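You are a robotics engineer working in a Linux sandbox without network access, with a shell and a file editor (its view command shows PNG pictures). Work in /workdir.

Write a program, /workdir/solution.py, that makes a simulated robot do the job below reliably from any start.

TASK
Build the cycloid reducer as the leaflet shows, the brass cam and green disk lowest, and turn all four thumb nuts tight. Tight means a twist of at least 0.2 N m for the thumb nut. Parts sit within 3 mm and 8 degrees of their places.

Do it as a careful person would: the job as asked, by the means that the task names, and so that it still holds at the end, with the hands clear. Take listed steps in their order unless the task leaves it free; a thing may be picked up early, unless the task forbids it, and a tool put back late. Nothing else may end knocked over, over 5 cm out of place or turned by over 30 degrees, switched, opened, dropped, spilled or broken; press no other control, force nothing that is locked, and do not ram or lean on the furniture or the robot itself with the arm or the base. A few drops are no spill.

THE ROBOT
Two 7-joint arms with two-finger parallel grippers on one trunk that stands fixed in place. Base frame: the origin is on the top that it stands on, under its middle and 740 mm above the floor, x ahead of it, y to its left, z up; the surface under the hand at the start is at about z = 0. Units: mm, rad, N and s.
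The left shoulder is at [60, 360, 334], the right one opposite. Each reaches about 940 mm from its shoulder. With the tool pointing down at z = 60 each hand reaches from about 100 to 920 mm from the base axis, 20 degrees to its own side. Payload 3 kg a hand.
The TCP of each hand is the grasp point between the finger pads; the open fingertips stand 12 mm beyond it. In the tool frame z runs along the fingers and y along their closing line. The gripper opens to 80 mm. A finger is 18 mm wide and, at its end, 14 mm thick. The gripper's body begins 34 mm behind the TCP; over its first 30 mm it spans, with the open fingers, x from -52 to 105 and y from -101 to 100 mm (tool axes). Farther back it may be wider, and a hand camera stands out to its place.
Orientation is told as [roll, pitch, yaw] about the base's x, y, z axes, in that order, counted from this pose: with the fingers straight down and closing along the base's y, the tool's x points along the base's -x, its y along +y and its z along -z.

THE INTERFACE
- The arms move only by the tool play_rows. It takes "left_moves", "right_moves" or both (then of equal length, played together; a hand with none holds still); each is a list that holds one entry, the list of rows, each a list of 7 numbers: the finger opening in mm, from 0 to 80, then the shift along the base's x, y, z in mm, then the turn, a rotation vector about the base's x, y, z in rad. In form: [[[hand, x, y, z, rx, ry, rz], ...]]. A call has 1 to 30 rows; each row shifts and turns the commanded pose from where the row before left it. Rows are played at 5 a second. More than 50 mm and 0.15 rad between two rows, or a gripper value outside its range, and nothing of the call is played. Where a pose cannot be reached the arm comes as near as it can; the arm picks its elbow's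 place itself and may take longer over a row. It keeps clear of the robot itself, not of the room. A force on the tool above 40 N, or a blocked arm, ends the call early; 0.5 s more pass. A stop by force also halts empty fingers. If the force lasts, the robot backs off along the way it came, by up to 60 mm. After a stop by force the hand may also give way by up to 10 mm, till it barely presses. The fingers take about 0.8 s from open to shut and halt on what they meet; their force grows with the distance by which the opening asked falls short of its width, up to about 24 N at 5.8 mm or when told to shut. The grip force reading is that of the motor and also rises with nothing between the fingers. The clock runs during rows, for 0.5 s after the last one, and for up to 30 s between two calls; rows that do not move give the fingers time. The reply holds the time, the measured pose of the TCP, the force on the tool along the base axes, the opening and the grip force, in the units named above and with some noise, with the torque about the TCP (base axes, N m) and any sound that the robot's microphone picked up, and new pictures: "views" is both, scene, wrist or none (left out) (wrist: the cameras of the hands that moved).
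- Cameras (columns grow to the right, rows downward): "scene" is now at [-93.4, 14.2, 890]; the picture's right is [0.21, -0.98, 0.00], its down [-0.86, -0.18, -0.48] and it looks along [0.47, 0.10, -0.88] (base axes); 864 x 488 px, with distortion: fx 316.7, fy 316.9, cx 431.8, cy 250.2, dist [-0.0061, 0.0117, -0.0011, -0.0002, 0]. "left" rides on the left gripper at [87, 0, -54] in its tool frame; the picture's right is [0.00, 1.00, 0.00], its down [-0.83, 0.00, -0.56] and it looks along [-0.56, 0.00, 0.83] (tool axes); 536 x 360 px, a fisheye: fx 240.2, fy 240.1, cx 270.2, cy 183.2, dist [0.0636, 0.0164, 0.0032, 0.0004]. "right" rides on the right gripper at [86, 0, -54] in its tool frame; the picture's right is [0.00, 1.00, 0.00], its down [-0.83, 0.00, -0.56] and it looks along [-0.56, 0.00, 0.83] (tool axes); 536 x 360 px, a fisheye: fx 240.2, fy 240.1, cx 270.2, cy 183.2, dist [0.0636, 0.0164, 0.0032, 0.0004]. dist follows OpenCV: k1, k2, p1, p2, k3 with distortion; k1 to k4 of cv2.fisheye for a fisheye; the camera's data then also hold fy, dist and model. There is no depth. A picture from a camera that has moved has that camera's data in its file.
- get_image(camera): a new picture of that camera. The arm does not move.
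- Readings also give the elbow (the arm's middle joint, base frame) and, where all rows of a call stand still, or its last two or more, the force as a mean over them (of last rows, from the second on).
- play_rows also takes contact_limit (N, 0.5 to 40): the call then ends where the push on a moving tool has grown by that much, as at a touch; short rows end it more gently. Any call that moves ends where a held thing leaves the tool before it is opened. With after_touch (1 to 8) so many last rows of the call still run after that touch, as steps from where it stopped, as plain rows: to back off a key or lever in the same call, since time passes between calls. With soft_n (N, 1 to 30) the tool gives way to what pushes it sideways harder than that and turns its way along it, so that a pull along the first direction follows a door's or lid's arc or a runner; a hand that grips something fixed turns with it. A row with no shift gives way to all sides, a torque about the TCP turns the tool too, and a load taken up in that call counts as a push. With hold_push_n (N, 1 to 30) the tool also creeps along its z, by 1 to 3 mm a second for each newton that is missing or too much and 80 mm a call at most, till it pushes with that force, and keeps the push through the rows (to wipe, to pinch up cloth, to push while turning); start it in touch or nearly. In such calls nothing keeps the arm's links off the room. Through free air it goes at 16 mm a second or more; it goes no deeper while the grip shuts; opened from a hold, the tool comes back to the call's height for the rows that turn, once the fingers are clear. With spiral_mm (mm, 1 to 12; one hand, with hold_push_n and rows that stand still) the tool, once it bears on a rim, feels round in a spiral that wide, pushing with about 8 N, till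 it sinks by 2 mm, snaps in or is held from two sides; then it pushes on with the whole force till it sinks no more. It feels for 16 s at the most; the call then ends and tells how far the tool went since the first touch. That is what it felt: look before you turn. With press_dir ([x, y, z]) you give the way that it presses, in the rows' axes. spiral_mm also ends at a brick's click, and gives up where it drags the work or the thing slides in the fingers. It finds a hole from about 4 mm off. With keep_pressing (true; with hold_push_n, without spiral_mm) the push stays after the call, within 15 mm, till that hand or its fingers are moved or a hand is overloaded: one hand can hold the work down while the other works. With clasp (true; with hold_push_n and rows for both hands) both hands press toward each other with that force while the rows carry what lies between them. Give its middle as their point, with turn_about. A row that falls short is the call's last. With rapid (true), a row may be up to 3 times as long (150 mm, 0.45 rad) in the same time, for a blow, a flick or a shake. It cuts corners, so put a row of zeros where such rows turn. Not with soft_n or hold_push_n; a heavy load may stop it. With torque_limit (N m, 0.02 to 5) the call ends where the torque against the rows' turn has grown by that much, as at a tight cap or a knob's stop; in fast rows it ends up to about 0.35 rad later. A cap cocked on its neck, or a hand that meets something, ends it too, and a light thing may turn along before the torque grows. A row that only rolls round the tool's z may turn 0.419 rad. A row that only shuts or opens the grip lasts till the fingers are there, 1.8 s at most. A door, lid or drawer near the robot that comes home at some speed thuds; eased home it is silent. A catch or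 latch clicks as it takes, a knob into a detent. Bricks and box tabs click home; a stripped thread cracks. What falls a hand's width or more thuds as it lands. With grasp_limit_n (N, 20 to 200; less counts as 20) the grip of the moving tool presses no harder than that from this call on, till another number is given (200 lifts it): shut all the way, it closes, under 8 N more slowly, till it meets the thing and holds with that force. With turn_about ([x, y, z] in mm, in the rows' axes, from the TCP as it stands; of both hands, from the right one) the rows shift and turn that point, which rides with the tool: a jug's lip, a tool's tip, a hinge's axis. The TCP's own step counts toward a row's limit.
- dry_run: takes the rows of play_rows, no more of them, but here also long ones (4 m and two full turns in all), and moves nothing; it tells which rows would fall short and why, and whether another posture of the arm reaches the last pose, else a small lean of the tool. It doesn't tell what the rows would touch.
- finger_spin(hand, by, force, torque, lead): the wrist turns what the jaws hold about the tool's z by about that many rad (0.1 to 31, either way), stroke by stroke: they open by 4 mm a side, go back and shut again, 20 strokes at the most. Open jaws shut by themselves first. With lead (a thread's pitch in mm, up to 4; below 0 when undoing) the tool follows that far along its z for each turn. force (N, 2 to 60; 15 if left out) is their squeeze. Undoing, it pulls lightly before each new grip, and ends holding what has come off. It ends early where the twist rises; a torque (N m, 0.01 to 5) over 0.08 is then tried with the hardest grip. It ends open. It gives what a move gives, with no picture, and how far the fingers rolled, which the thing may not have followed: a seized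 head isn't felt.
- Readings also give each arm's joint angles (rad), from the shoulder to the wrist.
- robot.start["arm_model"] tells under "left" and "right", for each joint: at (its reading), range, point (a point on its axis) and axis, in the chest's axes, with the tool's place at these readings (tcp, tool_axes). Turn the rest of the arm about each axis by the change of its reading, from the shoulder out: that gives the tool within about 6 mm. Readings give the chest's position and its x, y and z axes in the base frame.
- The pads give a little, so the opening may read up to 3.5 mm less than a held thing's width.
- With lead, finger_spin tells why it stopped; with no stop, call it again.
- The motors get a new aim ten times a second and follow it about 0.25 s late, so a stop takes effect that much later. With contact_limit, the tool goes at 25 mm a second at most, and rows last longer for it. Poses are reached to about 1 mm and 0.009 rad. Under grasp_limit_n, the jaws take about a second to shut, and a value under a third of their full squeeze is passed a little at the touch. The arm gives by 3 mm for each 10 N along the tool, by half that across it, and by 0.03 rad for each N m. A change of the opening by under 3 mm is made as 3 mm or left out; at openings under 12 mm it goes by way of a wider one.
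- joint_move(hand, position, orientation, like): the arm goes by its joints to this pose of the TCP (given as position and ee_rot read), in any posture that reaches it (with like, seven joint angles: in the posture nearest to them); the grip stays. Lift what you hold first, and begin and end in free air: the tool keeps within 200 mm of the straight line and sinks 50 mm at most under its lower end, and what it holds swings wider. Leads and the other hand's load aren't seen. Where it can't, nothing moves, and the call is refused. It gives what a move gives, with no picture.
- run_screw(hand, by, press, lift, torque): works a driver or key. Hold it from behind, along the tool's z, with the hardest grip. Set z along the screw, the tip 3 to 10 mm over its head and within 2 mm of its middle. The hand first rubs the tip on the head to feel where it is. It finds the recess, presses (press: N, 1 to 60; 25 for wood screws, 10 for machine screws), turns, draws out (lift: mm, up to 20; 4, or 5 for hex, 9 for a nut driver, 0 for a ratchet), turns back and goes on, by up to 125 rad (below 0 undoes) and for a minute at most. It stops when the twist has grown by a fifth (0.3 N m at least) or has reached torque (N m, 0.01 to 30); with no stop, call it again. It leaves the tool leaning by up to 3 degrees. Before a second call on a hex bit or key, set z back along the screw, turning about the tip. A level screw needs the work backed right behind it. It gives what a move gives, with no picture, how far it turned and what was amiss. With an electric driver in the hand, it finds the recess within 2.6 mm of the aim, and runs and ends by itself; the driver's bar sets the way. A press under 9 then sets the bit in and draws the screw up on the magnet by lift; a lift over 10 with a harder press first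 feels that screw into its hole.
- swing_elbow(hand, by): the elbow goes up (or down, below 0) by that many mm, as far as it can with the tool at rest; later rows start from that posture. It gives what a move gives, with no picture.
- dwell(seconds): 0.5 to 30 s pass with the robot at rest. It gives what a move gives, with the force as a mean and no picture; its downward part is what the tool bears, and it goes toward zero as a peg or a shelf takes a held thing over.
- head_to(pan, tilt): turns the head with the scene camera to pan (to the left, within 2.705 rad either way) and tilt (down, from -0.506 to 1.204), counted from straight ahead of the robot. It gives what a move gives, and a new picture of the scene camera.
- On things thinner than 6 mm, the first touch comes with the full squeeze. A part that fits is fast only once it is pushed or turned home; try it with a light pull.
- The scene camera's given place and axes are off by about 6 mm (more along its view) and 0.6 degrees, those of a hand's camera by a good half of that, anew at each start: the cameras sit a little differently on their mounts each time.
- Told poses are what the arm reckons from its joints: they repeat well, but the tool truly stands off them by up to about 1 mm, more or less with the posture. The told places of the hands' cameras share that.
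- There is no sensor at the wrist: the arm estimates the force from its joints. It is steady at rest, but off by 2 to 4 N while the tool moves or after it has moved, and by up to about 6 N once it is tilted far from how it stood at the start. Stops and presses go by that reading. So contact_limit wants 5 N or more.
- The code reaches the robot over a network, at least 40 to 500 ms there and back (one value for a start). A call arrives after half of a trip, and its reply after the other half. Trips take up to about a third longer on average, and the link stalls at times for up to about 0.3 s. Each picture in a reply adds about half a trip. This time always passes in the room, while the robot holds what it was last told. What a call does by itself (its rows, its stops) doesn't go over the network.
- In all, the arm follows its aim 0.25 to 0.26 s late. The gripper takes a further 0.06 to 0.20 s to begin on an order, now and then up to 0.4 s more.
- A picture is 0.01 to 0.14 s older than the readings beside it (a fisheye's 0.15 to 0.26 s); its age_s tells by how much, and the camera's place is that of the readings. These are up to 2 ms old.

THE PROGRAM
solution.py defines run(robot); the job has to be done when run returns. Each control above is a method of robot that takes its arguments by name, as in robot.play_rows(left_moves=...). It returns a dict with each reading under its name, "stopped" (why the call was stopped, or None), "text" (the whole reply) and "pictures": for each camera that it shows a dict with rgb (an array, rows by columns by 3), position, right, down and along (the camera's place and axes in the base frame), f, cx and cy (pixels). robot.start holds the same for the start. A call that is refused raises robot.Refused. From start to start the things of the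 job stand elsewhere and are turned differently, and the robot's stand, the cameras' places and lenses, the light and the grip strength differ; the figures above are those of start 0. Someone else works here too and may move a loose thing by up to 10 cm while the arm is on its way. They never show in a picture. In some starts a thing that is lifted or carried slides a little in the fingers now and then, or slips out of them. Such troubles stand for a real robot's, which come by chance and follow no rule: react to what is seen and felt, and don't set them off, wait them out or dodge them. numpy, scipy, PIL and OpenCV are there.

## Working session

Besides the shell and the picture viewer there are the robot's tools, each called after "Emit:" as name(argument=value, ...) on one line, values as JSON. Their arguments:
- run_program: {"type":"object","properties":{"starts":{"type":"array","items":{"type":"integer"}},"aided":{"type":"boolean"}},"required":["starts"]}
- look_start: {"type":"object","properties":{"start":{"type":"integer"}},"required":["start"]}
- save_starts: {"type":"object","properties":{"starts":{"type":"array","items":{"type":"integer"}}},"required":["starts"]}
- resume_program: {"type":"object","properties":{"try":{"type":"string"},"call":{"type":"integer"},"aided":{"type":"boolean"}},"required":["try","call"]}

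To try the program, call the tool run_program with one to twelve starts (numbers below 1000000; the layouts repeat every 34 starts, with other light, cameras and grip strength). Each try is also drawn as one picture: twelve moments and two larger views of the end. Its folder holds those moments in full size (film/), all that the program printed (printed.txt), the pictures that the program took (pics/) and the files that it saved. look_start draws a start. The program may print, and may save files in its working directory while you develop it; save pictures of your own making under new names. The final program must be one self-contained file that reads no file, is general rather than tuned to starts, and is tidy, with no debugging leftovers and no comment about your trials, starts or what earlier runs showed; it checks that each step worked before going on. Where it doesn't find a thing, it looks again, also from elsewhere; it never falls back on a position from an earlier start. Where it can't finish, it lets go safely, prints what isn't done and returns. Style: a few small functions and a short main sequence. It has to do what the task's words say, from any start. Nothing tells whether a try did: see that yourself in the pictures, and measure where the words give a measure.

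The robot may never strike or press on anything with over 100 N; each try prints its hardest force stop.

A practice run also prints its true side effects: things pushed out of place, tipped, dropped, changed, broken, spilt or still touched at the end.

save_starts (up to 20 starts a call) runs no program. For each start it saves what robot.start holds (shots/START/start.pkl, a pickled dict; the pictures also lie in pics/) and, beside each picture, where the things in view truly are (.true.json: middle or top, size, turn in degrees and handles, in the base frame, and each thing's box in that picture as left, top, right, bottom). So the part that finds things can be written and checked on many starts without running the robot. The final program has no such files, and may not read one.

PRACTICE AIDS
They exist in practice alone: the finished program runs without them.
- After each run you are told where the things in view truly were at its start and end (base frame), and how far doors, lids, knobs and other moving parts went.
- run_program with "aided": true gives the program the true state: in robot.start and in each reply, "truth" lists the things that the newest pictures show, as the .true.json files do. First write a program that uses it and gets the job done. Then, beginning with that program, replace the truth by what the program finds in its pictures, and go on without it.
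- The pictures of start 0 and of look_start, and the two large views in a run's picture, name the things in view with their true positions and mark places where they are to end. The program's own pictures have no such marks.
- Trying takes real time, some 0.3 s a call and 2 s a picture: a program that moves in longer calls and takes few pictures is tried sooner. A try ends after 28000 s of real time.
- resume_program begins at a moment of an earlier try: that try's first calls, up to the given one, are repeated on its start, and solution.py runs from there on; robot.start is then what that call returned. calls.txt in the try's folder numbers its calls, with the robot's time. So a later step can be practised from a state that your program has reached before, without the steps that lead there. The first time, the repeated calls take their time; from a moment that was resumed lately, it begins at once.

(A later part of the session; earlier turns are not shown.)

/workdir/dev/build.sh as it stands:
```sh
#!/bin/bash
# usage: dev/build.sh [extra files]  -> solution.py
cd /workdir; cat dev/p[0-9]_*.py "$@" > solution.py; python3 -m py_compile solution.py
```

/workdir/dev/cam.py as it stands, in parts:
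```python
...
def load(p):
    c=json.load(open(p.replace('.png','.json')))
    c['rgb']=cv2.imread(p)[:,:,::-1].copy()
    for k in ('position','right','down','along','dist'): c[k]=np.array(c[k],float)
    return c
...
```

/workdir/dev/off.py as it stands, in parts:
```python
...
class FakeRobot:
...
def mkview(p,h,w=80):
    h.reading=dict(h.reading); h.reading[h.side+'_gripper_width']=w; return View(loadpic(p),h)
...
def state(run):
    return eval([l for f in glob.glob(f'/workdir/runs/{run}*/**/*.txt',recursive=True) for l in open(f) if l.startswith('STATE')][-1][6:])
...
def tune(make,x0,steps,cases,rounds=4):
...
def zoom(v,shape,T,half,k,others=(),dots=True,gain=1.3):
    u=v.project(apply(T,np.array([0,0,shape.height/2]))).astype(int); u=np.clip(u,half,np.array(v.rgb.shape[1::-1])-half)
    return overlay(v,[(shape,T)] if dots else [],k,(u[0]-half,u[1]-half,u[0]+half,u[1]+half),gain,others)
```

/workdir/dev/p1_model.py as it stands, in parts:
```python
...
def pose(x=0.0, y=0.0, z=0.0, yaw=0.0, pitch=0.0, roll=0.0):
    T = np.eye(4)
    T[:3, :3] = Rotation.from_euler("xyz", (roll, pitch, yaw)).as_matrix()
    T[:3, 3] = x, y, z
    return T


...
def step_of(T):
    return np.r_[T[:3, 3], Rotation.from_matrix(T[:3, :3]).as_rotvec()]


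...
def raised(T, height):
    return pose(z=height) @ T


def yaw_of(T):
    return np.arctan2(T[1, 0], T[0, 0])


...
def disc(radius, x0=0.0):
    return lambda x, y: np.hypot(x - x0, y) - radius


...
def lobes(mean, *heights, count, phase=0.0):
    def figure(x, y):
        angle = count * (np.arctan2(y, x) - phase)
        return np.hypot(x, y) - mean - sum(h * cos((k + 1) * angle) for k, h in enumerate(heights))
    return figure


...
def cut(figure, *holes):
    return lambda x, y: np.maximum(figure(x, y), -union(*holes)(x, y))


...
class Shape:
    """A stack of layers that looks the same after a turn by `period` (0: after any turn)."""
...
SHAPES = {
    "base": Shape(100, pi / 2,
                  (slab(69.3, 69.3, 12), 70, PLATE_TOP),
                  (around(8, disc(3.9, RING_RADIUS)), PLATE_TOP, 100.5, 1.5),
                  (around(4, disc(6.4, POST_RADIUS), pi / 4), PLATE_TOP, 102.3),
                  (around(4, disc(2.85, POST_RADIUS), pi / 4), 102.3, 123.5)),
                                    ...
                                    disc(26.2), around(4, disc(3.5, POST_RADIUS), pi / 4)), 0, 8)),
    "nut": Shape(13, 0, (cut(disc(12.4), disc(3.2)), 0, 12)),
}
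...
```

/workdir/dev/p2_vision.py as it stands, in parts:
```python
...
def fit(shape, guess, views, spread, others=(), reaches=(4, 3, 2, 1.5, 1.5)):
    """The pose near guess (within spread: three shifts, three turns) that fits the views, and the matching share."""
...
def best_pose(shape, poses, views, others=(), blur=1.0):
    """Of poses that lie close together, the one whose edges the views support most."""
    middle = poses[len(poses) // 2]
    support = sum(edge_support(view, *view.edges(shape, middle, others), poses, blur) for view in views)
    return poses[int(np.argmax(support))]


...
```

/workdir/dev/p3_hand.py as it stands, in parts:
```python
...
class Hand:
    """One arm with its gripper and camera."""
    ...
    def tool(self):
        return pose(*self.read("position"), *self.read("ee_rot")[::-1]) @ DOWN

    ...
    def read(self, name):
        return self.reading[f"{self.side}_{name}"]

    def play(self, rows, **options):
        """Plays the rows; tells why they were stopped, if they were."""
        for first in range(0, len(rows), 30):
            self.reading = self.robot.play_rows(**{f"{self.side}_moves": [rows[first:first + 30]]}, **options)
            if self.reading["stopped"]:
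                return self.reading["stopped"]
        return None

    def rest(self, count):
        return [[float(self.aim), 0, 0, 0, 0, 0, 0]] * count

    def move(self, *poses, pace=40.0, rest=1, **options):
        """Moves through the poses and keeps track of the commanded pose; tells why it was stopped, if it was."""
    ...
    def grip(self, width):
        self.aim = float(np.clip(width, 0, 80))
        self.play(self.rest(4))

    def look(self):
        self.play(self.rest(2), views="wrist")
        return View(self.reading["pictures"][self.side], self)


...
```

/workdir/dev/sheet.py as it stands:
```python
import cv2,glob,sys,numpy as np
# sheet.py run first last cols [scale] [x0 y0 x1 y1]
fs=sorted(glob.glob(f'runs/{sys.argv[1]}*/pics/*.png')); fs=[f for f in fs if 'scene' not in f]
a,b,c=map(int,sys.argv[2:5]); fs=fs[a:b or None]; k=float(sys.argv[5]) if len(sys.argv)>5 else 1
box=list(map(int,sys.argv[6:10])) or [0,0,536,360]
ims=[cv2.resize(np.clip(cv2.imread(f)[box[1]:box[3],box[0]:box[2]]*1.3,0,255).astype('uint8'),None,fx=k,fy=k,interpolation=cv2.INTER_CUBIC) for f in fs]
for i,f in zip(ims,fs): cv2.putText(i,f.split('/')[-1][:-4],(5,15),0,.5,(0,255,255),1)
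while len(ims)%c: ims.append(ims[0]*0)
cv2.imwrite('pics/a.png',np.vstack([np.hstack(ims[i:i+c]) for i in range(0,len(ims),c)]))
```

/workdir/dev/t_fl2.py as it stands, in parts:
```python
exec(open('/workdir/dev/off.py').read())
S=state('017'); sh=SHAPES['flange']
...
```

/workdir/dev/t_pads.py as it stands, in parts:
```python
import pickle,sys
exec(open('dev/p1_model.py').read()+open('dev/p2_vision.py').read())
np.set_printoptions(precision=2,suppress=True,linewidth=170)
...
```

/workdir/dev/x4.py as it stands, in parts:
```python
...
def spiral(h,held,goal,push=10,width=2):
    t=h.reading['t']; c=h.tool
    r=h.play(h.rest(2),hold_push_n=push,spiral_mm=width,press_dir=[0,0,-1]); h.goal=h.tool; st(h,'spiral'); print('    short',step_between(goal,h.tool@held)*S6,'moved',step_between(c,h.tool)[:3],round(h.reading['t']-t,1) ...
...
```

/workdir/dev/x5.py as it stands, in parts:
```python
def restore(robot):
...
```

Emit:
resume_program(try="023_start0", call=329, aided=true)

```text
start 0: the program ran to its end; ended at 1049 s after 33 calls; force stops 0; side effects: none; picture: runs/024_start0/film.png
truly, at the start (base frame, mm): ring roller middle [474.0, -75.0, 11.0], turned -143.0 degrees; ring roller middle [381.0, 250.0, 11.0], turned 65.0 degrees; ring roller middle [483.0, -258.0, 11.0], turned 158.0 degrees; ring roller middle [174.0, -188.0, 11.0], turned 86.0 degrees; ring roller middle [186.0, 186.0, 11.0], turned -83.0 degrees; ring roller middle [138.0, 151.0, 11.0], turned 52.0 degrees; ring roller middle [202.0, 67.0, 11.0], turned -37.0 degrees; ring roller middle [514.0, 67.0, 11.0], turned 7.0 degrees; brass cam middle [202.0, 590.0, 5.0], turned 43.0 degrees; lobed disk middle [354.0, 548.0, 4.0], turned -170.0 degrees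; steel cam middle [478.0, 193.0, 5.0], turned 58.0 degrees; lobed disk middle [247.0, 388.0, 4.0], turned -9.0 degrees; output flange middle [418.0, 49.0, 25.0], turned 168.0 degrees; ball bearing middle [91.0, -165.0, 6.0], turned -36.0 degrees; spider cover middle [419.0, 356.0, 4.0], turned -168.0 degrees; thumb nut middle [262.0, -329.0, 6.0], turned -37.0 degrees
truly, at the end (base frame, mm): ring roller middle [310.0, 94.0, 89.0], turned -123.0 degrees; ring roller middle [366.0, 150.0, 89.0], turned 2.0 degrees; ring roller middle [310.0, 206.0, 89.0], turned -170.0 degrees; ring roller middle [350.0, 110.0, 89.0], turned 164.0 degrees; ring roller middle [254.0, 150.0, 89.0], turned -97.0 degrees; ring roller middle [350.0, 190.0, 89.0], turned 68.0 degrees; ring roller middle [270.0, 110.0, 89.0], turned -61.0 degrees; ring roller middle [270.0, 190.0, 89.0], turned -41.0 degrees; lobed disk middle [310.0, 146.0, 82.0], turned 66.0 degrees; steel cam middle [310.0, 153.0, 91.0], turned -92.0 degrees; lobed disk middle [309.0, 152.0, 91.0], turned -142.0 degrees; output flange middle [310.0, 149.0, 105.0], turned 64.0 degrees; ball bearing middle [310.0, 150.0, 108.0], turned -101.0 degrees; spider cover middle [310.0, 151.0, 107.0], turned 180.0 degrees; thumb nut middle [262.0, -329.0, 6.0], turned -37.0 degrees; thumb nut middle [190.0, -259.0, 6.0], turned -10.0 degrees
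 rot [0.002, 0.015, -1.152] F [0.1, 0.4, 0.6] w 38.4 
    short [  -0.59   -0.24    6.81    0.41    1.58 -111.37]
    TRUTH thumb nut [262.0, -329.0, 6.0] -37.0 0 [0.0, 12.0]
    TRUTH thumb nut [190.0, -259.0, 6.0] -10.0 0 [0.0, 12.0]
    spin 72.4 t: 857.8
 8]
fingers rolled: 13.858
strokes: 7
stopped: the twist at the wrist rose to the torque asked for ['stopped', 'text', 't', 'chest position', 'chest axes', 'head pan, tilt', 'fingers rolled', 'strokes', 'truth', 'pictures']
    spun pos [366.8, 206.7, 129.0] rot [0.003, -0.003, 0.606] F [1.1, 0.0, 0.2] w 38.4 rist rose to the torque asked for
    short [ -0.56  -0.32   3.61  -0.11   0.37 -10.65]
    TRUTH thumb nut [262.0, -329.0, 6.0] -37.0 0 [0.0, 12.0]
    TRUTH thumb nut [190.0, -259.0, 6.0] -10.0 0 [0.0, 12.0]
    spin 71.2 t: 930.0
 8]
fingers rolled: 17.453
strokes: 7 ['stopped', 'text', 't', 'chest position', 'chest axes', 'head pan, tilt', 'fingers rolled', 'strokes', 'truth', 'pictures']
    spun pos [367.1, 206.7, 128.7] rot [-0.009, 0.004, -1.126] F [-0.8, 0.3, -0.9] w 39.1 
    short [  -0.57   -0.37    3.31   -0.46    0.97 -109.89]
    TRUTH thumb nut [262.0, -329.0, 6.0] -37.0 0 [0.0, 12.0]
    TRUTH thumb nut [190.0, -259.0, 6.0] -10.0 0 [0.0, 12.0]
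    spin 36.4 t: 967.4
 8]
fingers rolled: 3.508
strokes: 4
stopped: the twist at the wrist rose to the torque asked for ['stopped', 'text', 't', 'chest position', 'chest axes', 'head pan, tilt', 'fingers rolled', 'strokes', 'truth', 'pictures']
    spun pos [367.1, 207.5, 128.9] rot [0.002, -0.01, 1.578] F [0.7, -0.9, -1.0] w 39.4 rist rose to the torque asked for
    short [-0.27  0.65  3.51  0.08  0.08 45.05]
    TRUTH thumb nut [262.0, -329.0, 6.0] -37.0 0 [0.0, 12.0]
    TRUTH thumb nut [190.0, -259.0, 6.0] -10.0 0 [0.0, 12.0]
    spin 70.8 t: 1039.2
 8]
fingers rolled: 18.5
strokes: 7 ['stopped', 'text', 't', 'chest position', 'chest axes', 'head pan, tilt', 'fingers rolled', 'strokes', 'truth', 'pictures']
    spun pos [367.4, 206.2, 128.6] rot [-0.003, 0.017, -1.21] F [1.6, 0.7, 0.4] w 39.1 
    short [  -0.26   -0.63    3.21    0.16    1.79 -114.7 ]
    TRUTH thumb nut [262.0, -329.0, 6.0] -37.0 0 [0.0, 12.0]
    TRUTH thumb nut [190.0, -259.0, 6.0] -10.0 0 [0.0, 12.0]
    open pos [367.5, 206.2, 128.6] rot [-0.003, 0.015, -1.21] F [1.7, 0.7, 0.4] w 39.1 
    SEATED 0.75 [-0.56  0.92 -0.25 -0.12  0.17 -0.39]
    TRUTH thumb nut [262.0, -329.0, 6.0] -37.0 0 [0.0, 12.0]
    TRUTH thumb nut [190.0, -259.0, 6.0] -10.0 0 [0.0, 12.0]
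end
```

```bash
cd /workdir; cat runs/024_start0/printed.txt | cut -c1-700 | head -n 75; python3 dev/sheet.py 024 0 12 4 1.3 90 80 450 360
```

```text
nut right [390. -91.   0.   0.   0.   0.] plan 0 cost 0.3 pitch 0
    found 0.83 0.76 [-0.93 -0.59 -0.   -0.    0.   -0.  ]
    down pos [389.5, -91.3, 14.5] rot [-0.002, 0.002, -0.195] F [1.2, -0.4, 0.7] w 39.1 
    3 views 0.73 [-0.15 -0.01 -0.01 -0.    0.   -0.  ]
    shut pos [389.5, -91.3, 14.5] rot [-0.002, 0.002, -0.195] F [1.2, -0.6, 0.7] w 24.8 
    lifted pos [389.1, -91.9, 44.2] rot [-0.002, 0.002, -0.195] F [0.4, 0.8, -0.5] w 24.8 
    in hand 0.63 vs plan [-0.31 -0.16 -0.35  0.19  0.31 -0.08] vs seen [ 0.31  0.03 -0.33  0.08  0.42 -0.  ]
    in hand 0.71 [ 0.33  0.06 -0.27 -0.2   0.31 -0.  ]
    base 0.8 [ 0.48 -0.4   0.   -0.06  0.07  0.03]
    err [ 0.22  0.1   0.41 -0.1   0.08 -0.16]
    lowered pos [367.5, 206.7, 136.3] rot [0.0, -0.007, 0.789] F [-0.3, 0.7, 0.9] w 24.8 right hand): the force on the tool changed by as much as was asked; the 
    short [ 0.22 -0.3  10.91 -0.1   0.08 -0.16]
    spin 62.9 t: 721.9
 8]
fingers rolled: 17.628
strokes: 7 ['stopped', 'text', 't', 'chest position', 'chest axes', 'head pan, tilt', 'fingers rolled', 'strokes', 'truth', 'pictures']
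    spun pos [367.1, 206.9, 134.1] rot [0.003, 0.009, -1.136] F [-0.3, 0.5, 0.0] w 38.4 
    short [  -0.44   -0.02    8.71    0.39    1.17 -110.46]
    TRUTH thumb nut [262.0, -329.0, 6.0] -37.0 0 [0.0, 12.0]
    TRUTH thumb nut [190.0, -259.0, 6.0] -10.0 0 [0.0, 12.0]
    spin 61.7 t: 784.5
 8]
fingers rolled: 15.708
strokes: 6 ['stopped', 'text', 't', 'chest position', 'chest axes', 'head pan, tilt', 'fingers rolled', 'strokes', 'truth', 'pictures']
    spun pos [367.0, 206.6, 132.2] rot [0.002, 0.015, -1.152] F [0.1, 0.4, 0.6] w 38.4 
    short [  -0.59   -0.24    6.81    0.41    1.58 -111.37]
    TRUTH thumb nut [262.0, -329.0, 6.0] -37.0 0 [0.0, 12.0]
    TRUTH thumb nut [190.0, -259.0, 6.0] -10.0 0 [0.0, 12.0]
    spin 72.4 t: 857.8
 8]
fingers rolled: 13.858
strokes: 7
stopped: the twist at the wrist rose to the torque asked for ['stopped', 'text', 't', 'chest position', 'chest axes', 'head pan, tilt', 'fingers rolled', 'strokes', 'truth', 'pictures']
    spun pos [366.8, 206.7, 129.0] rot [0.003, -0.003, 0.606] F [1.1, 0.0, 0.2] w 38.4 rist rose to the torque asked for
    short [ -0.56  -0.32   3.61  -0.11   0.37 -10.65]
    TRUTH thumb nut [262.0, -329.0, 6.0] -37.0 0 [0.0, 12.0]
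    TRUTH thumb nut [190.0, -259.0, 6.0] -10.0 0 [0.0, 12.0]
    spin 71.2 t: 930.0
 8]
fingers rolled: 17.453
strokes: 7 ['stopped', 'text', 't', 'chest position', 'chest axes', 'head pan, tilt', 'fingers rolled', 'strokes', 'truth', 'pictures']
    spun pos [367.1, 206.7, 128.7] rot [-0.009, 0.004, -1.126] F [-0.8, 0.3, -0.9] w 39.1 
    short [  -0.57   -0.37    3.31   -0.46    0.97 -109.89]
    TRUTH thumb nut [262.0, -329.0, 6.0] -37.0 0 [0.0, 12.0]
    TRUTH thumb nut [190.0, -259.0, 6.0] -10.0 0 [0.0, 12.0]
    spin 36.4 t: 967.4
 8]
fingers rolled: 3.508
strokes: 4
stopped: the twist at the wrist rose to the torque asked for ['stopped', 'text', 't', 'chest position', 'chest axes', 'head pan, tilt', 'fingers rolled', 'strokes', 'truth', 'pictures']
    spun pos [367.1, 207.5, 128.9] rot [0.002, -0.01, 1.578] F [0.7, -0.9, -1.0] w 39.4 rist rose to the torque asked for
    short [-0.27  0.65  3.51  0.08  0.08 45.05]
    TRUTH thumb nut [262.0, -329.0, 6.0] -37.0 0 [0.0, 12.0]
    TRUTH thumb nut [190.0, -259.0, 6.0] -10.0 0 [0.0, 12.0]
    spin 70.8 t: 1039.2
 8]
fingers rolled: 18.5
strokes: 7 ['stopped', 'text', 't', 'chest position', 'chest axes', 'head pan, tilt', 'fingers rolled', 'strokes', 'truth', 'pictures']
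    spun pos [367.4, 206.2, 128.6] rot [-0.003, 0.017, -1.21] F [1.6, 0.7, 0.4] w 39.1 
    short [  -0.26   -0.63    3.21    0.16    1.79 -114.7 ]
    TRUTH thumb nut [262.0, -329.0, 6.0] -37.0 0 [0.0, 12.0]
    TRUTH thumb nut [190.0, -259.0, 6.0] -10.0 0 [0.0, 12.0]
    open pos [367.5, 206.2, 128.6] rot [-0.003, 0.015, -1.21] F [1.7, 0.7, 0.4] w 39.1 
    SEATED 0.75 [-0.56  0.92 -0.25 -0.12  0.17 -0.39]
    TRUTH thumb nut [262.0, -329.0, 6.0] -37.0 0 [0.0, 12.0]
    TRUTH thumb nut [190.0, -259.0, 6.0] -10.0 0 [0.0, 12.0]
end
```

View /workdir/pics/a.png

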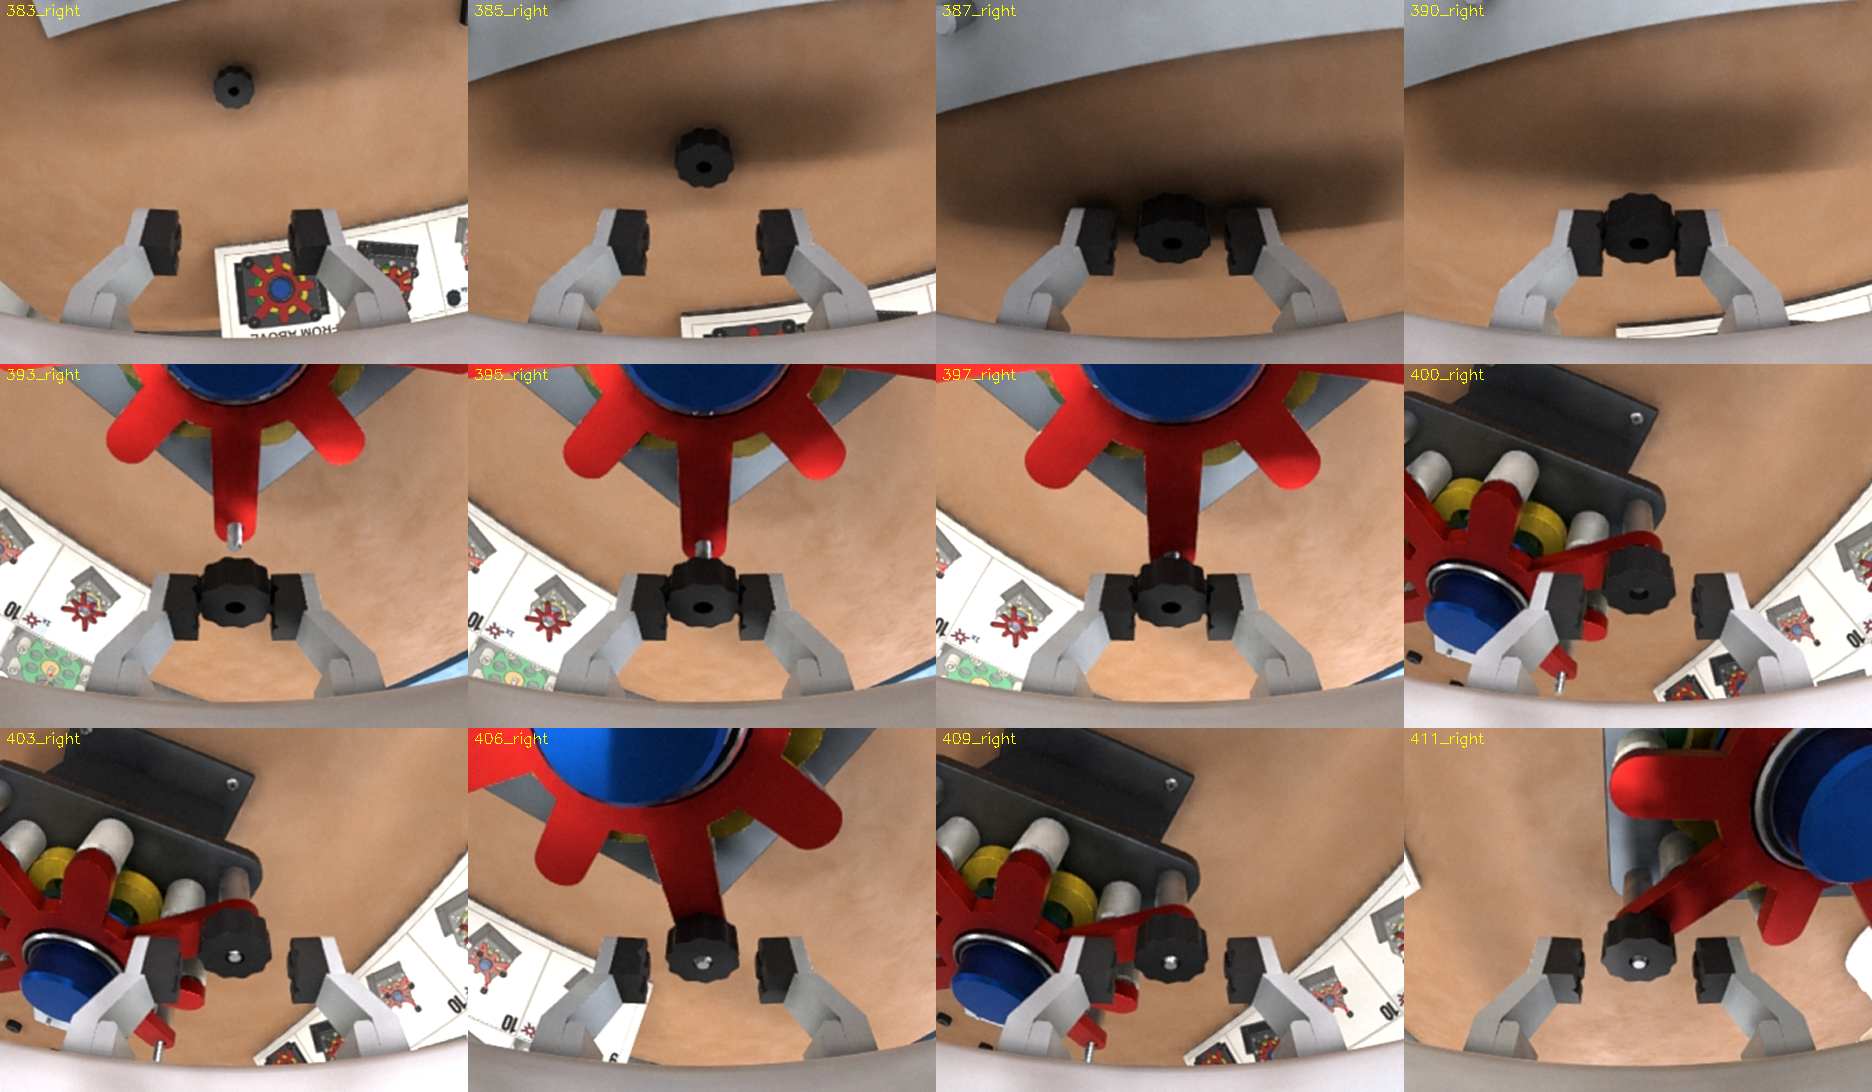

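```bash
cd /workdir; grep spin runs/024_start0/calls.txt | tr '\n' ';'; cat > dev/t_nut.py <<'E'
exec(open('/workdir/dev/off.py').read())
S=state('017')
h=Hand(FakeRobot(0),'right'); h.mount=np.array(S['mount'][1]); B=np.array(S['base'][1])
V=lambda n,w:mkview(f'runs/024_start0/pics/{n}_right.png',h,w)
mk=lambda R,a,r,H:Shape(14,2*pi/10,(cut(lobes(R,a,count=10),disc(r)),0,H))
cases=[]
for n,z in ((385,0),(387,0),(400,117),(403,112),(406,110.8),(409,110.8),(411,110.8)):
    v=V(n,38.5); T=pose(389.2,-91.5,0) if z==0 else B@pose(57,57,z); sh=mk(12.4,.5,3.1,12)
    T=best_pose(sh,[T@pose(0,0,dz,y) for dz in np.arange(-3,3.1,.5)*(z>0) for y in np.arange(-.3,.32,.04)],[v],blur=.7)
    T,q=fit(sh,T,[v],(.3,.3,2 if z else .1,.001,.001,.1),reaches=(2,1.5,1.5)); print(n,q,step_of(T)*(1,1,1,57,57,57)); cases.append((v,T,(.3,.3,.1,.001,.001,.1),()))
x,Ts=tune(mk,(12.4,.5,3.1,12),(.15,.15,.15,.3),[cases[i] for i in (0,1,4,5,6)],2)
cv2.imwrite('pics/a.png',np.vstack([np.hstack([zoom(c[0],mk(*map(float,x)),c[1],40,4,c[3],dots=d,gain=3) for c in cases[1:]]) for d in (0,1)]))
E
python3 dev/t_nut.py
```

```text
347 721.9 s finger_spin;349 784.5 s finger_spin;351 857.8 s finger_spin;353 930.0 s finger_spin;355 967.4 s finger_spin;357 1039.2 s finger_spin;385 0.8732394366197183 [389.07 -91.36  -0.03  -0.    -0.     0.91]
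387 0.5664335664335665 [388.84 -91.33  -0.07  -0.    -0.     3.08]
400 0.8445945945945946 [366.64 207.1  113.49   0.    -0.   -14.21]
403 0.8095238095238095 [366.63 207.09 111.01  -0.     0.   -15.24]
406 0.921875 [367.2  207.12 109.46   0.     0.     5.36]
409 0.8260869565217391 [366.71 207.02 109.88   0.    -0.     1.6 ]
411 0.9017341040462428 [367.09 207.45 109.76  -0.     0.     0.52]
[12.3  0.5  3.3 11.8] 1.457
[12.36  0.38  3.42 11.8 ] 1.486
```

View /workdir/pics/a.png

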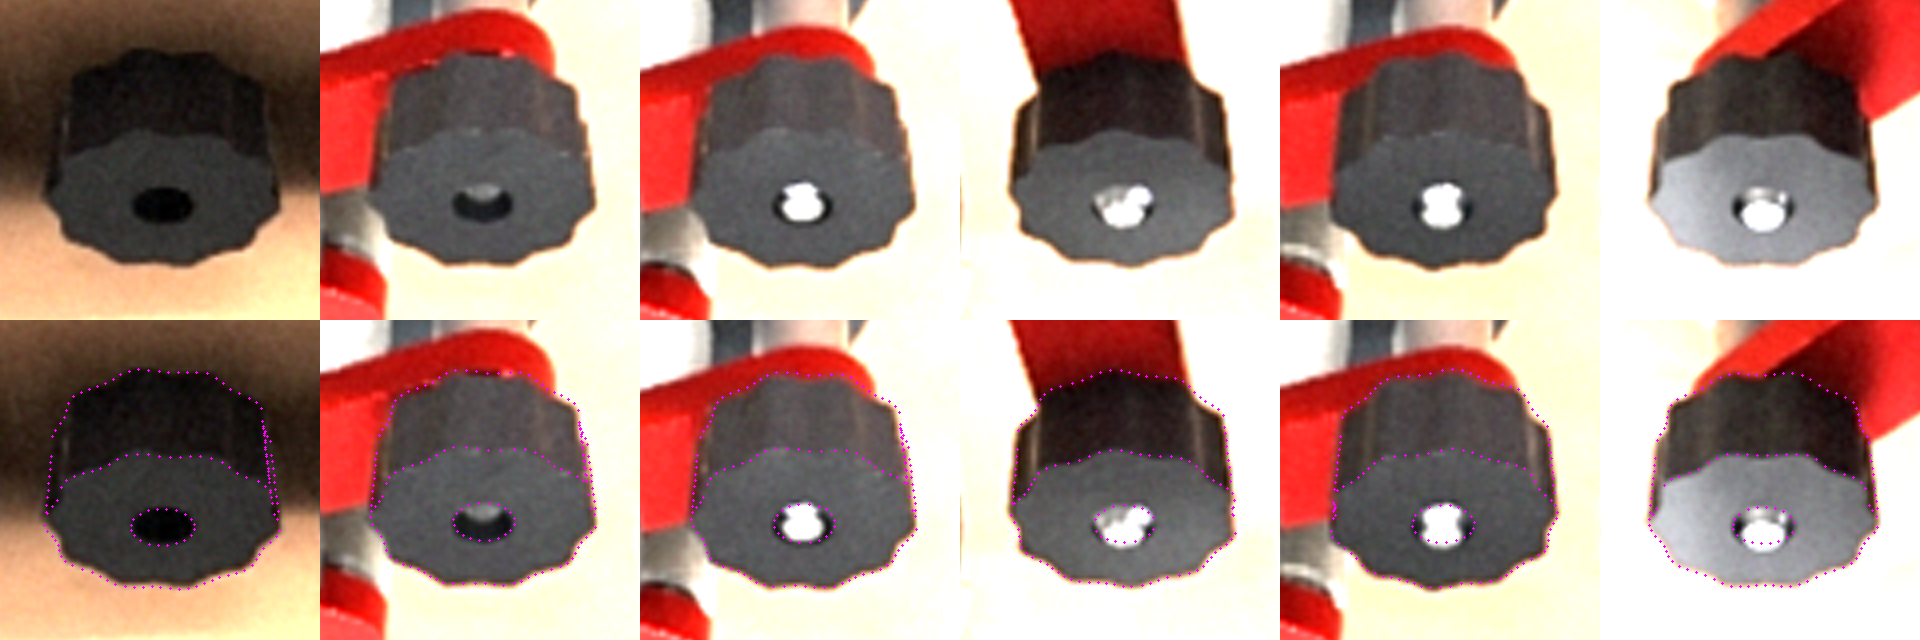

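```bash
cd /workdir; python3 - <<'E'
p='dev/p1_model.py'; s=open(p).read()
s=s.replace('''"nut": Shape(13, 0, (cut(disc(12.4), disc(3.2)), 0, 12)),''','''"nut": Shape(13, pi / 5, (cut(lobes(12.35, 0.45, count=10), disc(3.3)), 0, 12)),''')
open(p,'w').write(s)
E
cat > dev/x5m.py <<'E'
def run(robot):
    L,h=restore(robot); sh=SHAPES['nut']; T=h.base@pose(57,57,110)
    def angle():
        v=h.look(); Q=best_pose(sh,[T@pose(0,0,0,y) for y in np.arange(-.3,.32,.04)],[v],blur=.7)
        Q,q=fit(sh,Q,[v],(.3,.3,1,.001,.001,.1),reaches=(2,1.5,1.5)); return 'nut %.1f z %.1f q %.2f'%(np.degrees(yaw_of(Q)),Q[2,3],q)
    print(angle(),h.read('moment'))
    h.move(raised(h.goal,-4),pace=4); h.grip(0); print(angle(),h.read('moment'),h.width,h.read('finger_force'))
    for d in [-.02]*8+[.02]*4+[.04]*12:
        h.move(h.goal@pose(yaw=-d),rest=2); m=h.read('moment'); print(d,'tool %.1f'%np.degrees(h.read('ee_rot')[2]),m,h.width,angle(),h.reading.get('sound'))
    print('end')
E
dev/build.sh dev/x4.py dev/res.py dev/x5.py dev/x5m.py
```

```text
(no output)
```

Emit:
resume_program(try="024_start0", call=351, aided=true)

```text
start 0: the program ran to its end; ended at 916 s after 52 calls; force stops 0; side effects: cyc nut3 is still touched; picture: runs/025_start0/film.png
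truly, at the start (base frame, mm): ring roller middle [474.0, -75.0, 11.0], turned -143.0 degrees; ring roller middle [381.0, 250.0, 11.0], turned 65.0 degrees; ring roller middle [483.0, -258.0, 11.0], turned 158.0 degrees; ring roller middle [174.0, -188.0, 11.0], turned 86.0 degrees; ring roller middle [186.0, 186.0, 11.0], turned -83.0 degrees; ring roller middle [138.0, 151.0, 11.0], turned 52.0 degrees; ring roller middle [202.0, 67.0, 11.0], turned -37.0 degrees; ring roller middle [514.0, 67.0, 11.0], turned 7.0 degrees; brass cam middle [202.0, 590.0, 5.0], turned 43.0 degrees; lobed disk middle [354.0, 548.0, 4.0], turned -170.0 degrees; steel cam middle [478.0, 193.0, 5.0], turned 58.0 degrees; lobed disk middle [247.0, 388.0, 4.0], turned -9.0 degrees; output flange middle [418.0, 49.0, 25.0], turned 168.0 degrees; ball bearing middle [91.0, -165.0, 6.0], turned -36.0 degrees; spider cover middle [419.0, 356.0, 4.0], turned -168.0 degrees; thumb nut middle [262.0, -329.0, 6.0], turned -37.0 degrees
truly, at the end (base frame, mm): ring roller middle [310.0, 94.0, 89.0], turned -123.0 degrees; ring roller middle [366.0, 150.0, 89.0], turned 2.0 degrees; ring roller middle [254.0, 150.0, 89.0], turned -97.0 degrees; ring roller middle [350.0, 190.0, 89.0], turned 68.0 degrees; ring roller middle [270.0, 110.0, 89.0], turned -61.0 degrees; ring roller middle [270.0, 190.0, 89.0], turned -41.0 degrees; lobed disk middle [310.0, 146.0, 82.0], turned 66.0 degrees; lobed disk middle [309.0, 152.0, 91.0], turned -142.0 degrees; output flange middle [310.0, 149.0, 105.0], turned 64.0 degrees; ball bearing middle [310.0, 150.0, 108.0], turned -101.0 degrees; spider cover middle [310.0, 151.0, 107.0], turned 180.0 degrees; thumb nut middle [262.0, -329.0, 6.0], turned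 -37.0 degrees; thumb nut middle [190.0, -259.0, 6.0], turned -10.0 degrees; thumb nut middle [69.0, 47.0, 6.0], turned 92.0 degrees; thumb nut middle [367.0, 207.0, 117.0], turned 130.0 degrees; leaflet middle [652.0, 67.0, 133.0], turned -90.0 degrees
nut 5.5 z 109.8 q 0.89 [-0.18, 0.08, 0.07]
nut 5.3 z 109.8 q 0.72 [-0.12, 0.06, 0.21] 24.8 23.7
-0.02 tool 33.9 [-0.33, 0.08, 0.29] 24.8 nut 3.9 z 109.8 q 0.89 None
-0.02 tool 32.6 [-0.21, -0.08, 0.35] 24.8 nut 3.3 z 109.8 q 0.81 None
-0.02 tool 31.6 [0.07, 0.01, 0.25] 24.8 nut 3.1 z 109.7 q 0.90 None
-0.02 tool 30.5 [0.08, 0.14, 0.22] 24.8 nut 2.7 z 109.7 q 0.84 None
-0.02 tool 29.0 [0.13, -0.06, 0.14] 24.8 nut 1.2 z 109.8 q 0.77 None
-0.02 tool 28.3 [-0.02, -0.03, 0.13] 24.8 nut 2.0 z 109.6 q 0.88 None
-0.02 tool 27.0 [-0.21, -0.08, 0.22] 25.2 nut 0.1 z 109.7 q 0.79 None
-0.02 tool 25.7 [-0.12, 0.1, 0.18] 25.2 nut 0.6 z 109.8 q 0.73 None
0.02 tool 26.5 [-0.14, 0.0, -0.07] 25.2 nut 0.3 z 109.7 q 0.83 None
0.02 tool 27.6 [-0.13, 0.11, -0.02] 24.8 nut 0.9 z 109.8 q 0.82 None
0.02 tool 28.8 [0.16, 0.07, 0.09] 24.8 nut 0.4 z 109.9 q 0.88 None
0.02 tool 29.9 [-0.14, 0.07, 0.16] 24.8 nut 2.0 z 110.0 q 0.87 None
0.04 tool 32.2 [-0.23, -0.01, -0.13] 24.8 nut 2.0 z 109.8 q 0.83 None
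0.04 tool 34.3 [-0.09, 0.07, -0.26] 24.8 nut 2.0 z 109.8 q 0.88 None
0.04 tool 36.3 [-0.04, 0.2, -0.22] 24.8 nut 2.2 z 109.9 q 0.88 None
0.04 tool 38.8 [-0.28, 0.04, -0.13] 24.8 nut 5.4 z 109.7 q 0.83 None
0.04 tool 41.3 [-0.25, 0.01, -0.1] 24.8 nut 6.3 z 109.7 q 0.86 None
0.04 tool 43.3 [-0.34, -0.01, 0.0] 24.8 nut 8.7 z 109.5 q 0.90 None
0.04 tool 45.9 [-0.08, -0.05, 0.01] 24.8 nut 10.5 z 110.0 q 0.85 None
0.04 tool 48.1 [-0.1, 0.15, -0.13] 24.8 nut 13.1 z 109.8 q 0.90 None
0.04 tool 50.5 [-0.03, 0.23, -0.12] 24.8 nut -20.0 z 109.7 q 0.92 None
0.04 tool 52.9 [-0.11, 0.24, -0.08] 24.8 nut -16.7 z 109.9 q 0.86 None
0.04 tool 55.2 [-0.08, 0.04, -0.06] 24.8 nut 19.6 z 109.8 q 0.93 None
0.04 tool 57.4 [0.1, -0.04, -0.14] 24.8 nut 19.8 z 110.1 q 0.69 None
end
```

```bash
cd /workdir; cat > dev/x5m.py <<'E'
def run(robot):
    L,h=restore(robot); sh=SHAPES['nut']; T=h.base@pose(57,57,110)
    def angle():
        v=h.look(); Q=best_pose(sh,[T@pose(0,0,0,y) for y in np.arange(-.3,.32,.04)],[v],blur=.7)
        Q,q=fit(sh,Q,[v],(.3,.3,1,.001,.001,.1),reaches=(2,1.5,1.5)); return 'nut %.1f'%(np.degrees(yaw_of(Q)))
    def mz(n=6):
        m=[]
        for i in range(n): h.play(h.rest(1)); m.append(h.read('moment')[2])
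        return '%.3f +-%.3f'%(np.mean(m),np.std(m))
    h.move(raised(h.goal,-4),pace=4)
    for d in [.04]*3+[-.04]*3+[.04]*2:
        h.move(h.goal@pose(yaw=d)); print('air',d,mz())
    h.grip(0); print('shut',mz(),angle())
    for d in [.01]*3+[.03]*5+[.2]*2+[-.02]*9:
        h.move(h.goal@pose(yaw=d)); print(d,'tool %.1f'%np.degrees(h.read('ee_rot')[2]),mz(),h.width,angle())
    print('end')
E
dev/build.sh dev/x4.py dev/res.py dev/x5.py dev/x5m.py
```

```text
(no output)
```

Emit:
resume_program(try="024_start0", call=351, aided=true)

```text
start 0: the program ran to its end; ended at 1039 s after 217 calls; force stops 0; side effects: cyc nut3 is still touched; picture: runs/026_start0/film.png
truly, at the start (base frame, mm): ring roller middle [474.0, -75.0, 11.0], turned -143.0 degrees; ring roller middle [381.0, 250.0, 11.0], turned 65.0 degrees; ring roller middle [483.0, -258.0, 11.0], turned 158.0 degrees; ring roller middle [174.0, -188.0, 11.0], turned 86.0 degrees; ring roller middle [186.0, 186.0, 11.0], turned -83.0 degrees; ring roller middle [138.0, 151.0, 11.0], turned 52.0 degrees; ring roller middle [202.0, 67.0, 11.0], turned -37.0 degrees; ring roller middle [514.0, 67.0, 11.0], turned 7.0 degrees; brass cam middle [202.0, 590.0, 5.0], turned 43.0 degrees; lobed disk middle [354.0, 548.0, 4.0], turned -170.0 degrees; steel cam middle [478.0, 193.0, 5.0], turned 58.0 degrees; lobed disk middle [247.0, 388.0, 4.0], turned -9.0 degrees; output flange middle [418.0, 49.0, 25.0], turned 168.0 degrees; ball bearing middle [91.0, -165.0, 6.0], turned -36.0 degrees; spider cover middle [419.0, 356.0, 4.0], turned -168.0 degrees; thumb nut middle [262.0, -329.0, 6.0], turned -37.0 degrees
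truly, at the end (base frame, mm): ring roller middle [310.0, 94.0, 89.0], turned -123.0 degrees; ring roller middle [366.0, 150.0, 89.0], turned 2.0 degrees; ring roller middle [310.0, 206.0, 89.0], turned -170.0 degrees; ring roller middle [254.0, 150.0, 89.0], turned -97.0 degrees; ring roller middle [350.0, 190.0, 89.0], turned 68.0 degrees; ring roller middle [270.0, 110.0, 89.0], turned -61.0 degrees; ring roller middle [270.0, 190.0, 89.0], turned -41.0 degrees; lobed disk middle [310.0, 146.0, 82.0], turned 66.0 degrees; lobed disk middle [309.0, 152.0, 91.0], turned -142.0 degrees; output flange middle [310.0, 149.0, 105.0], turned 64.0 degrees; ball bearing middle [310.0, 150.0, 108.0], turned -101.0 degrees; spider cover middle [310.0, 151.0, 107.0], turned 180.0 degrees; thumb nut middle [262.0, -329.0, 6.0], turned -37.0 degrees; thumb nut middle [190.0, -259.0, 6.0], turned -10.0 degrees; thumb nut middle [69.0, 47.0, 6.0], turned 92.0 degrees; thumb nut middle [367.0, 207.0, 117.0], turned 111.0 degrees
air 0.04 0.028 +-0.004
air 0.04 0.077 +-0.005
air 0.04 0.035 +-0.005
air -0.04 0.032 +-0.004
air -0.04 0.040 +-0.006
air -0.04 -0.063 +-0.005
air 0.04 -0.125 +-0.005
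air 0.04 -0.043 +-0.007
shut 0.053 +-0.035 nut 4.2
0.01 tool 29.7 0.030 +-0.055 25.2 nut 4.3
0.01 tool 29.3 0.022 +-0.025 25.2 nut 3.3
0.01 tool 28.9 0.007 +-0.045 25.2 nut 2.8
0.03 tool 27.1 0.030 +-0.037 25.2 nut 1.7
0.03 tool 25.3 0.043 +-0.039 25.2 nut 3.3
0.03 tool 23.7 0.030 +-0.041 25.2 nut 3.3
0.03 tool 21.7 0.052 +-0.052 25.2 nut 4.2
0.03 tool 20.0 0.025 +-0.051 25.2 nut 4.7
0.2 tool 8.3 -0.125 +-0.062 24.8 nut 3.5
0.2 tool -2.8 -0.035 +-0.026 25.2 nut 1.4
-0.02 tool -2.1 -0.008 +-0.061 25.2 nut 1.4
-0.02 tool -0.9 0.075 +-0.023 24.8 nut 2.3
-0.02 tool 0.3 0.038 +-0.019 24.8 nut 2.2
-0.02 tool 1.6 0.085 +-0.029 24.8 nut 2.6
-0.02 tool 2.3 0.075 +-0.049 24.8 nut 2.0
-0.02 tool 3.4 0.005 +-0.035 24.8 nut 2.4
-0.02 tool 4.4 -0.050 +-0.058 24.8 nut 2.1
-0.02 tool 5.5 -0.043 +-0.037 24.8 nut 2.7
-0.02 tool 6.7 0.005 +-0.097 24.8 nut 2.6
end
```

```bash
cd /workdir; cat > dev/x5m.py <<'E'
def run(robot):
    L,h=restore(robot); sh=SHAPES['nut']; T=h.base@pose(57,57,110)
    robot.head_to(pan=1.6,tilt=-0.3); robot.get_image(camera='left')
    def angle():
        v=h.look(); Q=best_pose(sh,[T@pose(0,0,0,y) for y in np.arange(-.3,.32,.04)],[v],blur=.7)
        Q,q=fit(sh,Q,[v],(.3,.3,1,.001,.001,.1),reaches=(2,1.5,1.5)); return 'nut %.1f z %.1f'%(np.degrees(yaw_of(Q)),Q[2,3]),[t['yaw'] for t in h.reading['truth'] if 'nut' in t['name'] and t['centre'][2]>50]
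    h.move(raised(h.goal,-5.5),pace=4); print(angle())
    for tq in (.08,.12,.16,.2,.25,.3,.4,.5,.7,1.0):
        t=h.reading['t']
        h.reading=robot.finger_spin(hand=h.side,by=12 if tq<.1 else 2,force=24,torque=tq,lead=1.0); h.goal=h.tool; h.aim=h.width
        print(tq,round(h.reading['t']-t),'s z',h.tool[2,3],h.reading['text'].split('fingers rolled')[-1][:300].replace('\n','; '),angle())
    for i in range(2):
        h.grip(0); h.play([[0,0,0,0,0,0,-.3]]*2); print('fast',h.read('moment'),h.reading['stopped']); h.grip(38); h.play([[38,0,0,0,0,0,.3]]*2); print(angle())
    print('end')
E
dev/build.sh dev/x4.py dev/res.py dev/x5.py dev/x5m.py
```

```text
(no output)
```

Emit:
resume_program(try="024_start0", call=349, aided=true)

```text
start 0: the program ran to its end; ended at 989 s after 34 calls; force stops 0; side effects: none; picture: runs/027_start0/film.png
truly, at the start (base frame, mm): ring roller middle [474.0, -75.0, 11.0], turned -143.0 degrees; ring roller middle [381.0, 250.0, 11.0], turned 65.0 degrees; ring roller middle [483.0, -258.0, 11.0], turned 158.0 degrees; ring roller middle [174.0, -188.0, 11.0], turned 86.0 degrees; ring roller middle [186.0, 186.0, 11.0], turned -83.0 degrees; ring roller middle [138.0, 151.0, 11.0], turned 52.0 degrees; ring roller middle [202.0, 67.0, 11.0], turned -37.0 degrees; ring roller middle [514.0, 67.0, 11.0], turned 7.0 degrees; brass cam middle [202.0, 590.0, 5.0], turned 43.0 degrees; lobed disk middle [354.0, 548.0, 4.0], turned -170.0 degrees; steel cam middle [478.0, 193.0, 5.0], turned 58.0 degrees; lobed disk middle [247.0, 388.0, 4.0], turned -9.0 degrees; output flange middle [418.0, 49.0, 25.0], turned 168.0 degrees; ball bearing middle [91.0, -165.0, 6.0], turned -36.0 degrees; spider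 cover middle [419.0, 356.0, 4.0], turned -168.0 degrees; thumb nut middle [262.0, -329.0, 6.0], turned -37.0 degrees
truly, at the end (base frame, mm): ring roller middle [366.0, 150.0, 89.0], turned 2.0 degrees; ring roller middle [310.0, 206.0, 89.0], turned -170.0 degrees; ring roller middle [254.0, 150.0, 89.0], turned -97.0 degrees; ring roller middle [350.0, 190.0, 89.0], turned 68.0 degrees; ring roller middle [270.0, 110.0, 89.0], turned -61.0 degrees; ring roller middle [270.0, 190.0, 89.0], turned -41.0 degrees; lobed disk middle [310.0, 146.0, 82.0], turned 66.0 degrees; lobed disk middle [309.0, 152.0, 91.0], turned -142.0 degrees; output flange middle [310.0, 149.0, 105.0], turned 64.0 degrees; ball bearing middle [310.0, 150.0, 108.0], turned -101.0 degrees; spider cover middle [310.0, 151.0, 107.0], turned -180.0 degrees; thumb nut middle [262.0, -329.0, 6.0], turned -37.0 degrees; thumb nut middle [190.0, -259.0, 6.0], turned -10.0 degrees; thumb nut middle [69.0, 47.0, 6.0], turned 92.0 degrees; thumb nut middle [367.0, 207.0, 117.0], turned 107.0 degrees; leaflet middle [652.0, 67.0, 133.0], turned -90.0 degrees
('nut -16.0 z 110.4', [130.0])
0.08 35 s z 125.2 : 5.445; strokes: 4; stopped: the twist at the wrist rose to the torque asked for ('nut -14.6 z 110.0', [131.0])
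0.12 12 s z 125.1 : 0.035; strokes: 2; stopped: the twist at the wrist rose to the torque asked for ('nut -17.3 z 109.8', [127.0])
0.16 12 s z 124.9 : 0.017; strokes: 2; stopped: the twist at the wrist rose to the torque asked for ('nut 14.6 z 109.9', [125.0])
0.2 12 s z 124.8 : 0.017; strokes: 2; stopped: the twist at the wrist rose to the torque asked for ('nut 11.6 z 109.7', [120.0])
0.25 12 s z 124.9 : 0.035; strokes: 2; stopped: the twist at the wrist rose to the torque asked for ('nut 3.9 z 109.9', [113.0])
0.3 12 s z 124.7 : 0.035; strokes: 2; stopped: the twist at the wrist rose to the torque asked for ('nut 1.6 z 109.9', [110.0])
0.4 23 s z 124.7 : 2.007; strokes: 3 ('nut 0.6 z 109.9', [108.0])
0.5 22 s z 124.7 : 2.007; strokes: 3 ('nut -1.4 z 109.9', [108.0])
0.7 23 s z 125.0 : 2.007; strokes: 3 ('nut -0.1 z 109.9', [107.0])
1.0 14 s z 124.9 : 2.007; strokes: 2 ('nut -1.3 z 109.9', [107.0])
fast [-0.2, 0.2, -0.01] None
('nut -1.2 z 110.1', [107.0])
fast [-0.06, 0.19, 0.2] None
('nut -1.2 z 110.1', [107.0])
end
```

```bash
cd /workdir
python3 - <<'E'
import json,glob,numpy as np,collections,cv2
A=collections.defaultdict(list)
img=np.full((800,1700,3),255,np.uint8)
for n in range(34):
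    seen={}
    for f in glob.glob(f'shots/{n}/pics/*.true.json'):
        for t in json.load(open(f))['things']: seen[(t['name'],tuple(t['centre']))]=t
    for t in seen.values():
        A[t['name']].append((*t['centre'],t['tilt'],n))
        x,y,_=t['centre']; c={'ring roller':(0,0,0),'thumb nut':(0,0,255),'lobed disk':(0,160,0)}.get(t['name'],(255,0,0))
        cv2.circle(img,(int(850-y),int(700-x)),3,c,-1)
for k,v in A.items():
    v=np.array(v); r=np.minimum(np.hypot(v[:,0]-60,v[:,1]-360),np.hypot(v[:,0]-60,v[:,1]+360))
    print(k,len(v),'x',v[:,0].min(),v[:,0].max(),'y',v[:,1].min(),v[:,1].max(),'z',sorted(set(v[:,2])),'tilt',sorted(set(v[:,3])),'r',np.sort(r)[:6].round(),r.max().round())
for y in (360,-360): cv2.circle(img,(850-y,640),100,(0,0,0),1); cv2.circle(img,(850-y,640),220,(150,150,150),1)
cv2.circle(img,(850,700),45,(0,0,0),1)
for x in range(0,700,100): cv2.putText(img,str(x),(5,700-x),0,.5,(0,0,0))
for y in range(-800,801,100): cv2.putText(img,str(y),(835-y,790),0,.5,(0,0,0))
cv2.imwrite('pics/a.png',img)
E
```

```text
ring roller 271 x 40.0 616.0 y -738.0 250.0 z [np.float64(9.0), np.float64(11.0), np.float64(17.0), np.float64(19.0)] tilt [np.float64(0.0), np.float64(90.0)] r [113. 117. 121. 122. 123. 128.] 614.0
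brass cam 34 x 88.0 509.0 y -117.0 590.0 z [np.float64(5.0)] tilt [np.float64(0.0)] r [157. 172. 174. 186. 193. 198.] 520.0
lobed disk 67 x 26.0 510.0 y -143.0 623.0 z [np.float64(4.0)] tilt [np.float64(0.0)] r [138. 156. 160. 168. 174. 175.] 506.0
steel cam 34 x 69.0 566.0 y -304.0 576.0 z [np.float64(5.0)] tilt [np.float64(0.0)] r [132. 139. 150. 172. 217. 224.] 545.0
output flange 34 x 124.0 572.0 y -712.0 116.0 z [np.float64(25.0)] tilt [np.float64(0.0)] r [232. 246. 331. 350. 377. 393.] 527.0
ball bearing 34 x 89.0 642.0 y -613.0 45.0 z [np.float64(6.0)] tilt [np.float64(0.0)] r [129. 134. 162. 165. 197. 204.] 603.0
spider cover 34 x 334.0 522.0 y -13.0 518.0 z [np.float64(4.0)] tilt [np.float64(0.0)] r [345. 354. 359. 361. 362. 363.] 522.0
thumb nut 36 x 74.0 631.0 y -588.0 62.0 z [np.float64(6.0)] tilt [np.float64(0.0)] r [124. 137. 154. 194. 204. 213.] 576.0
```

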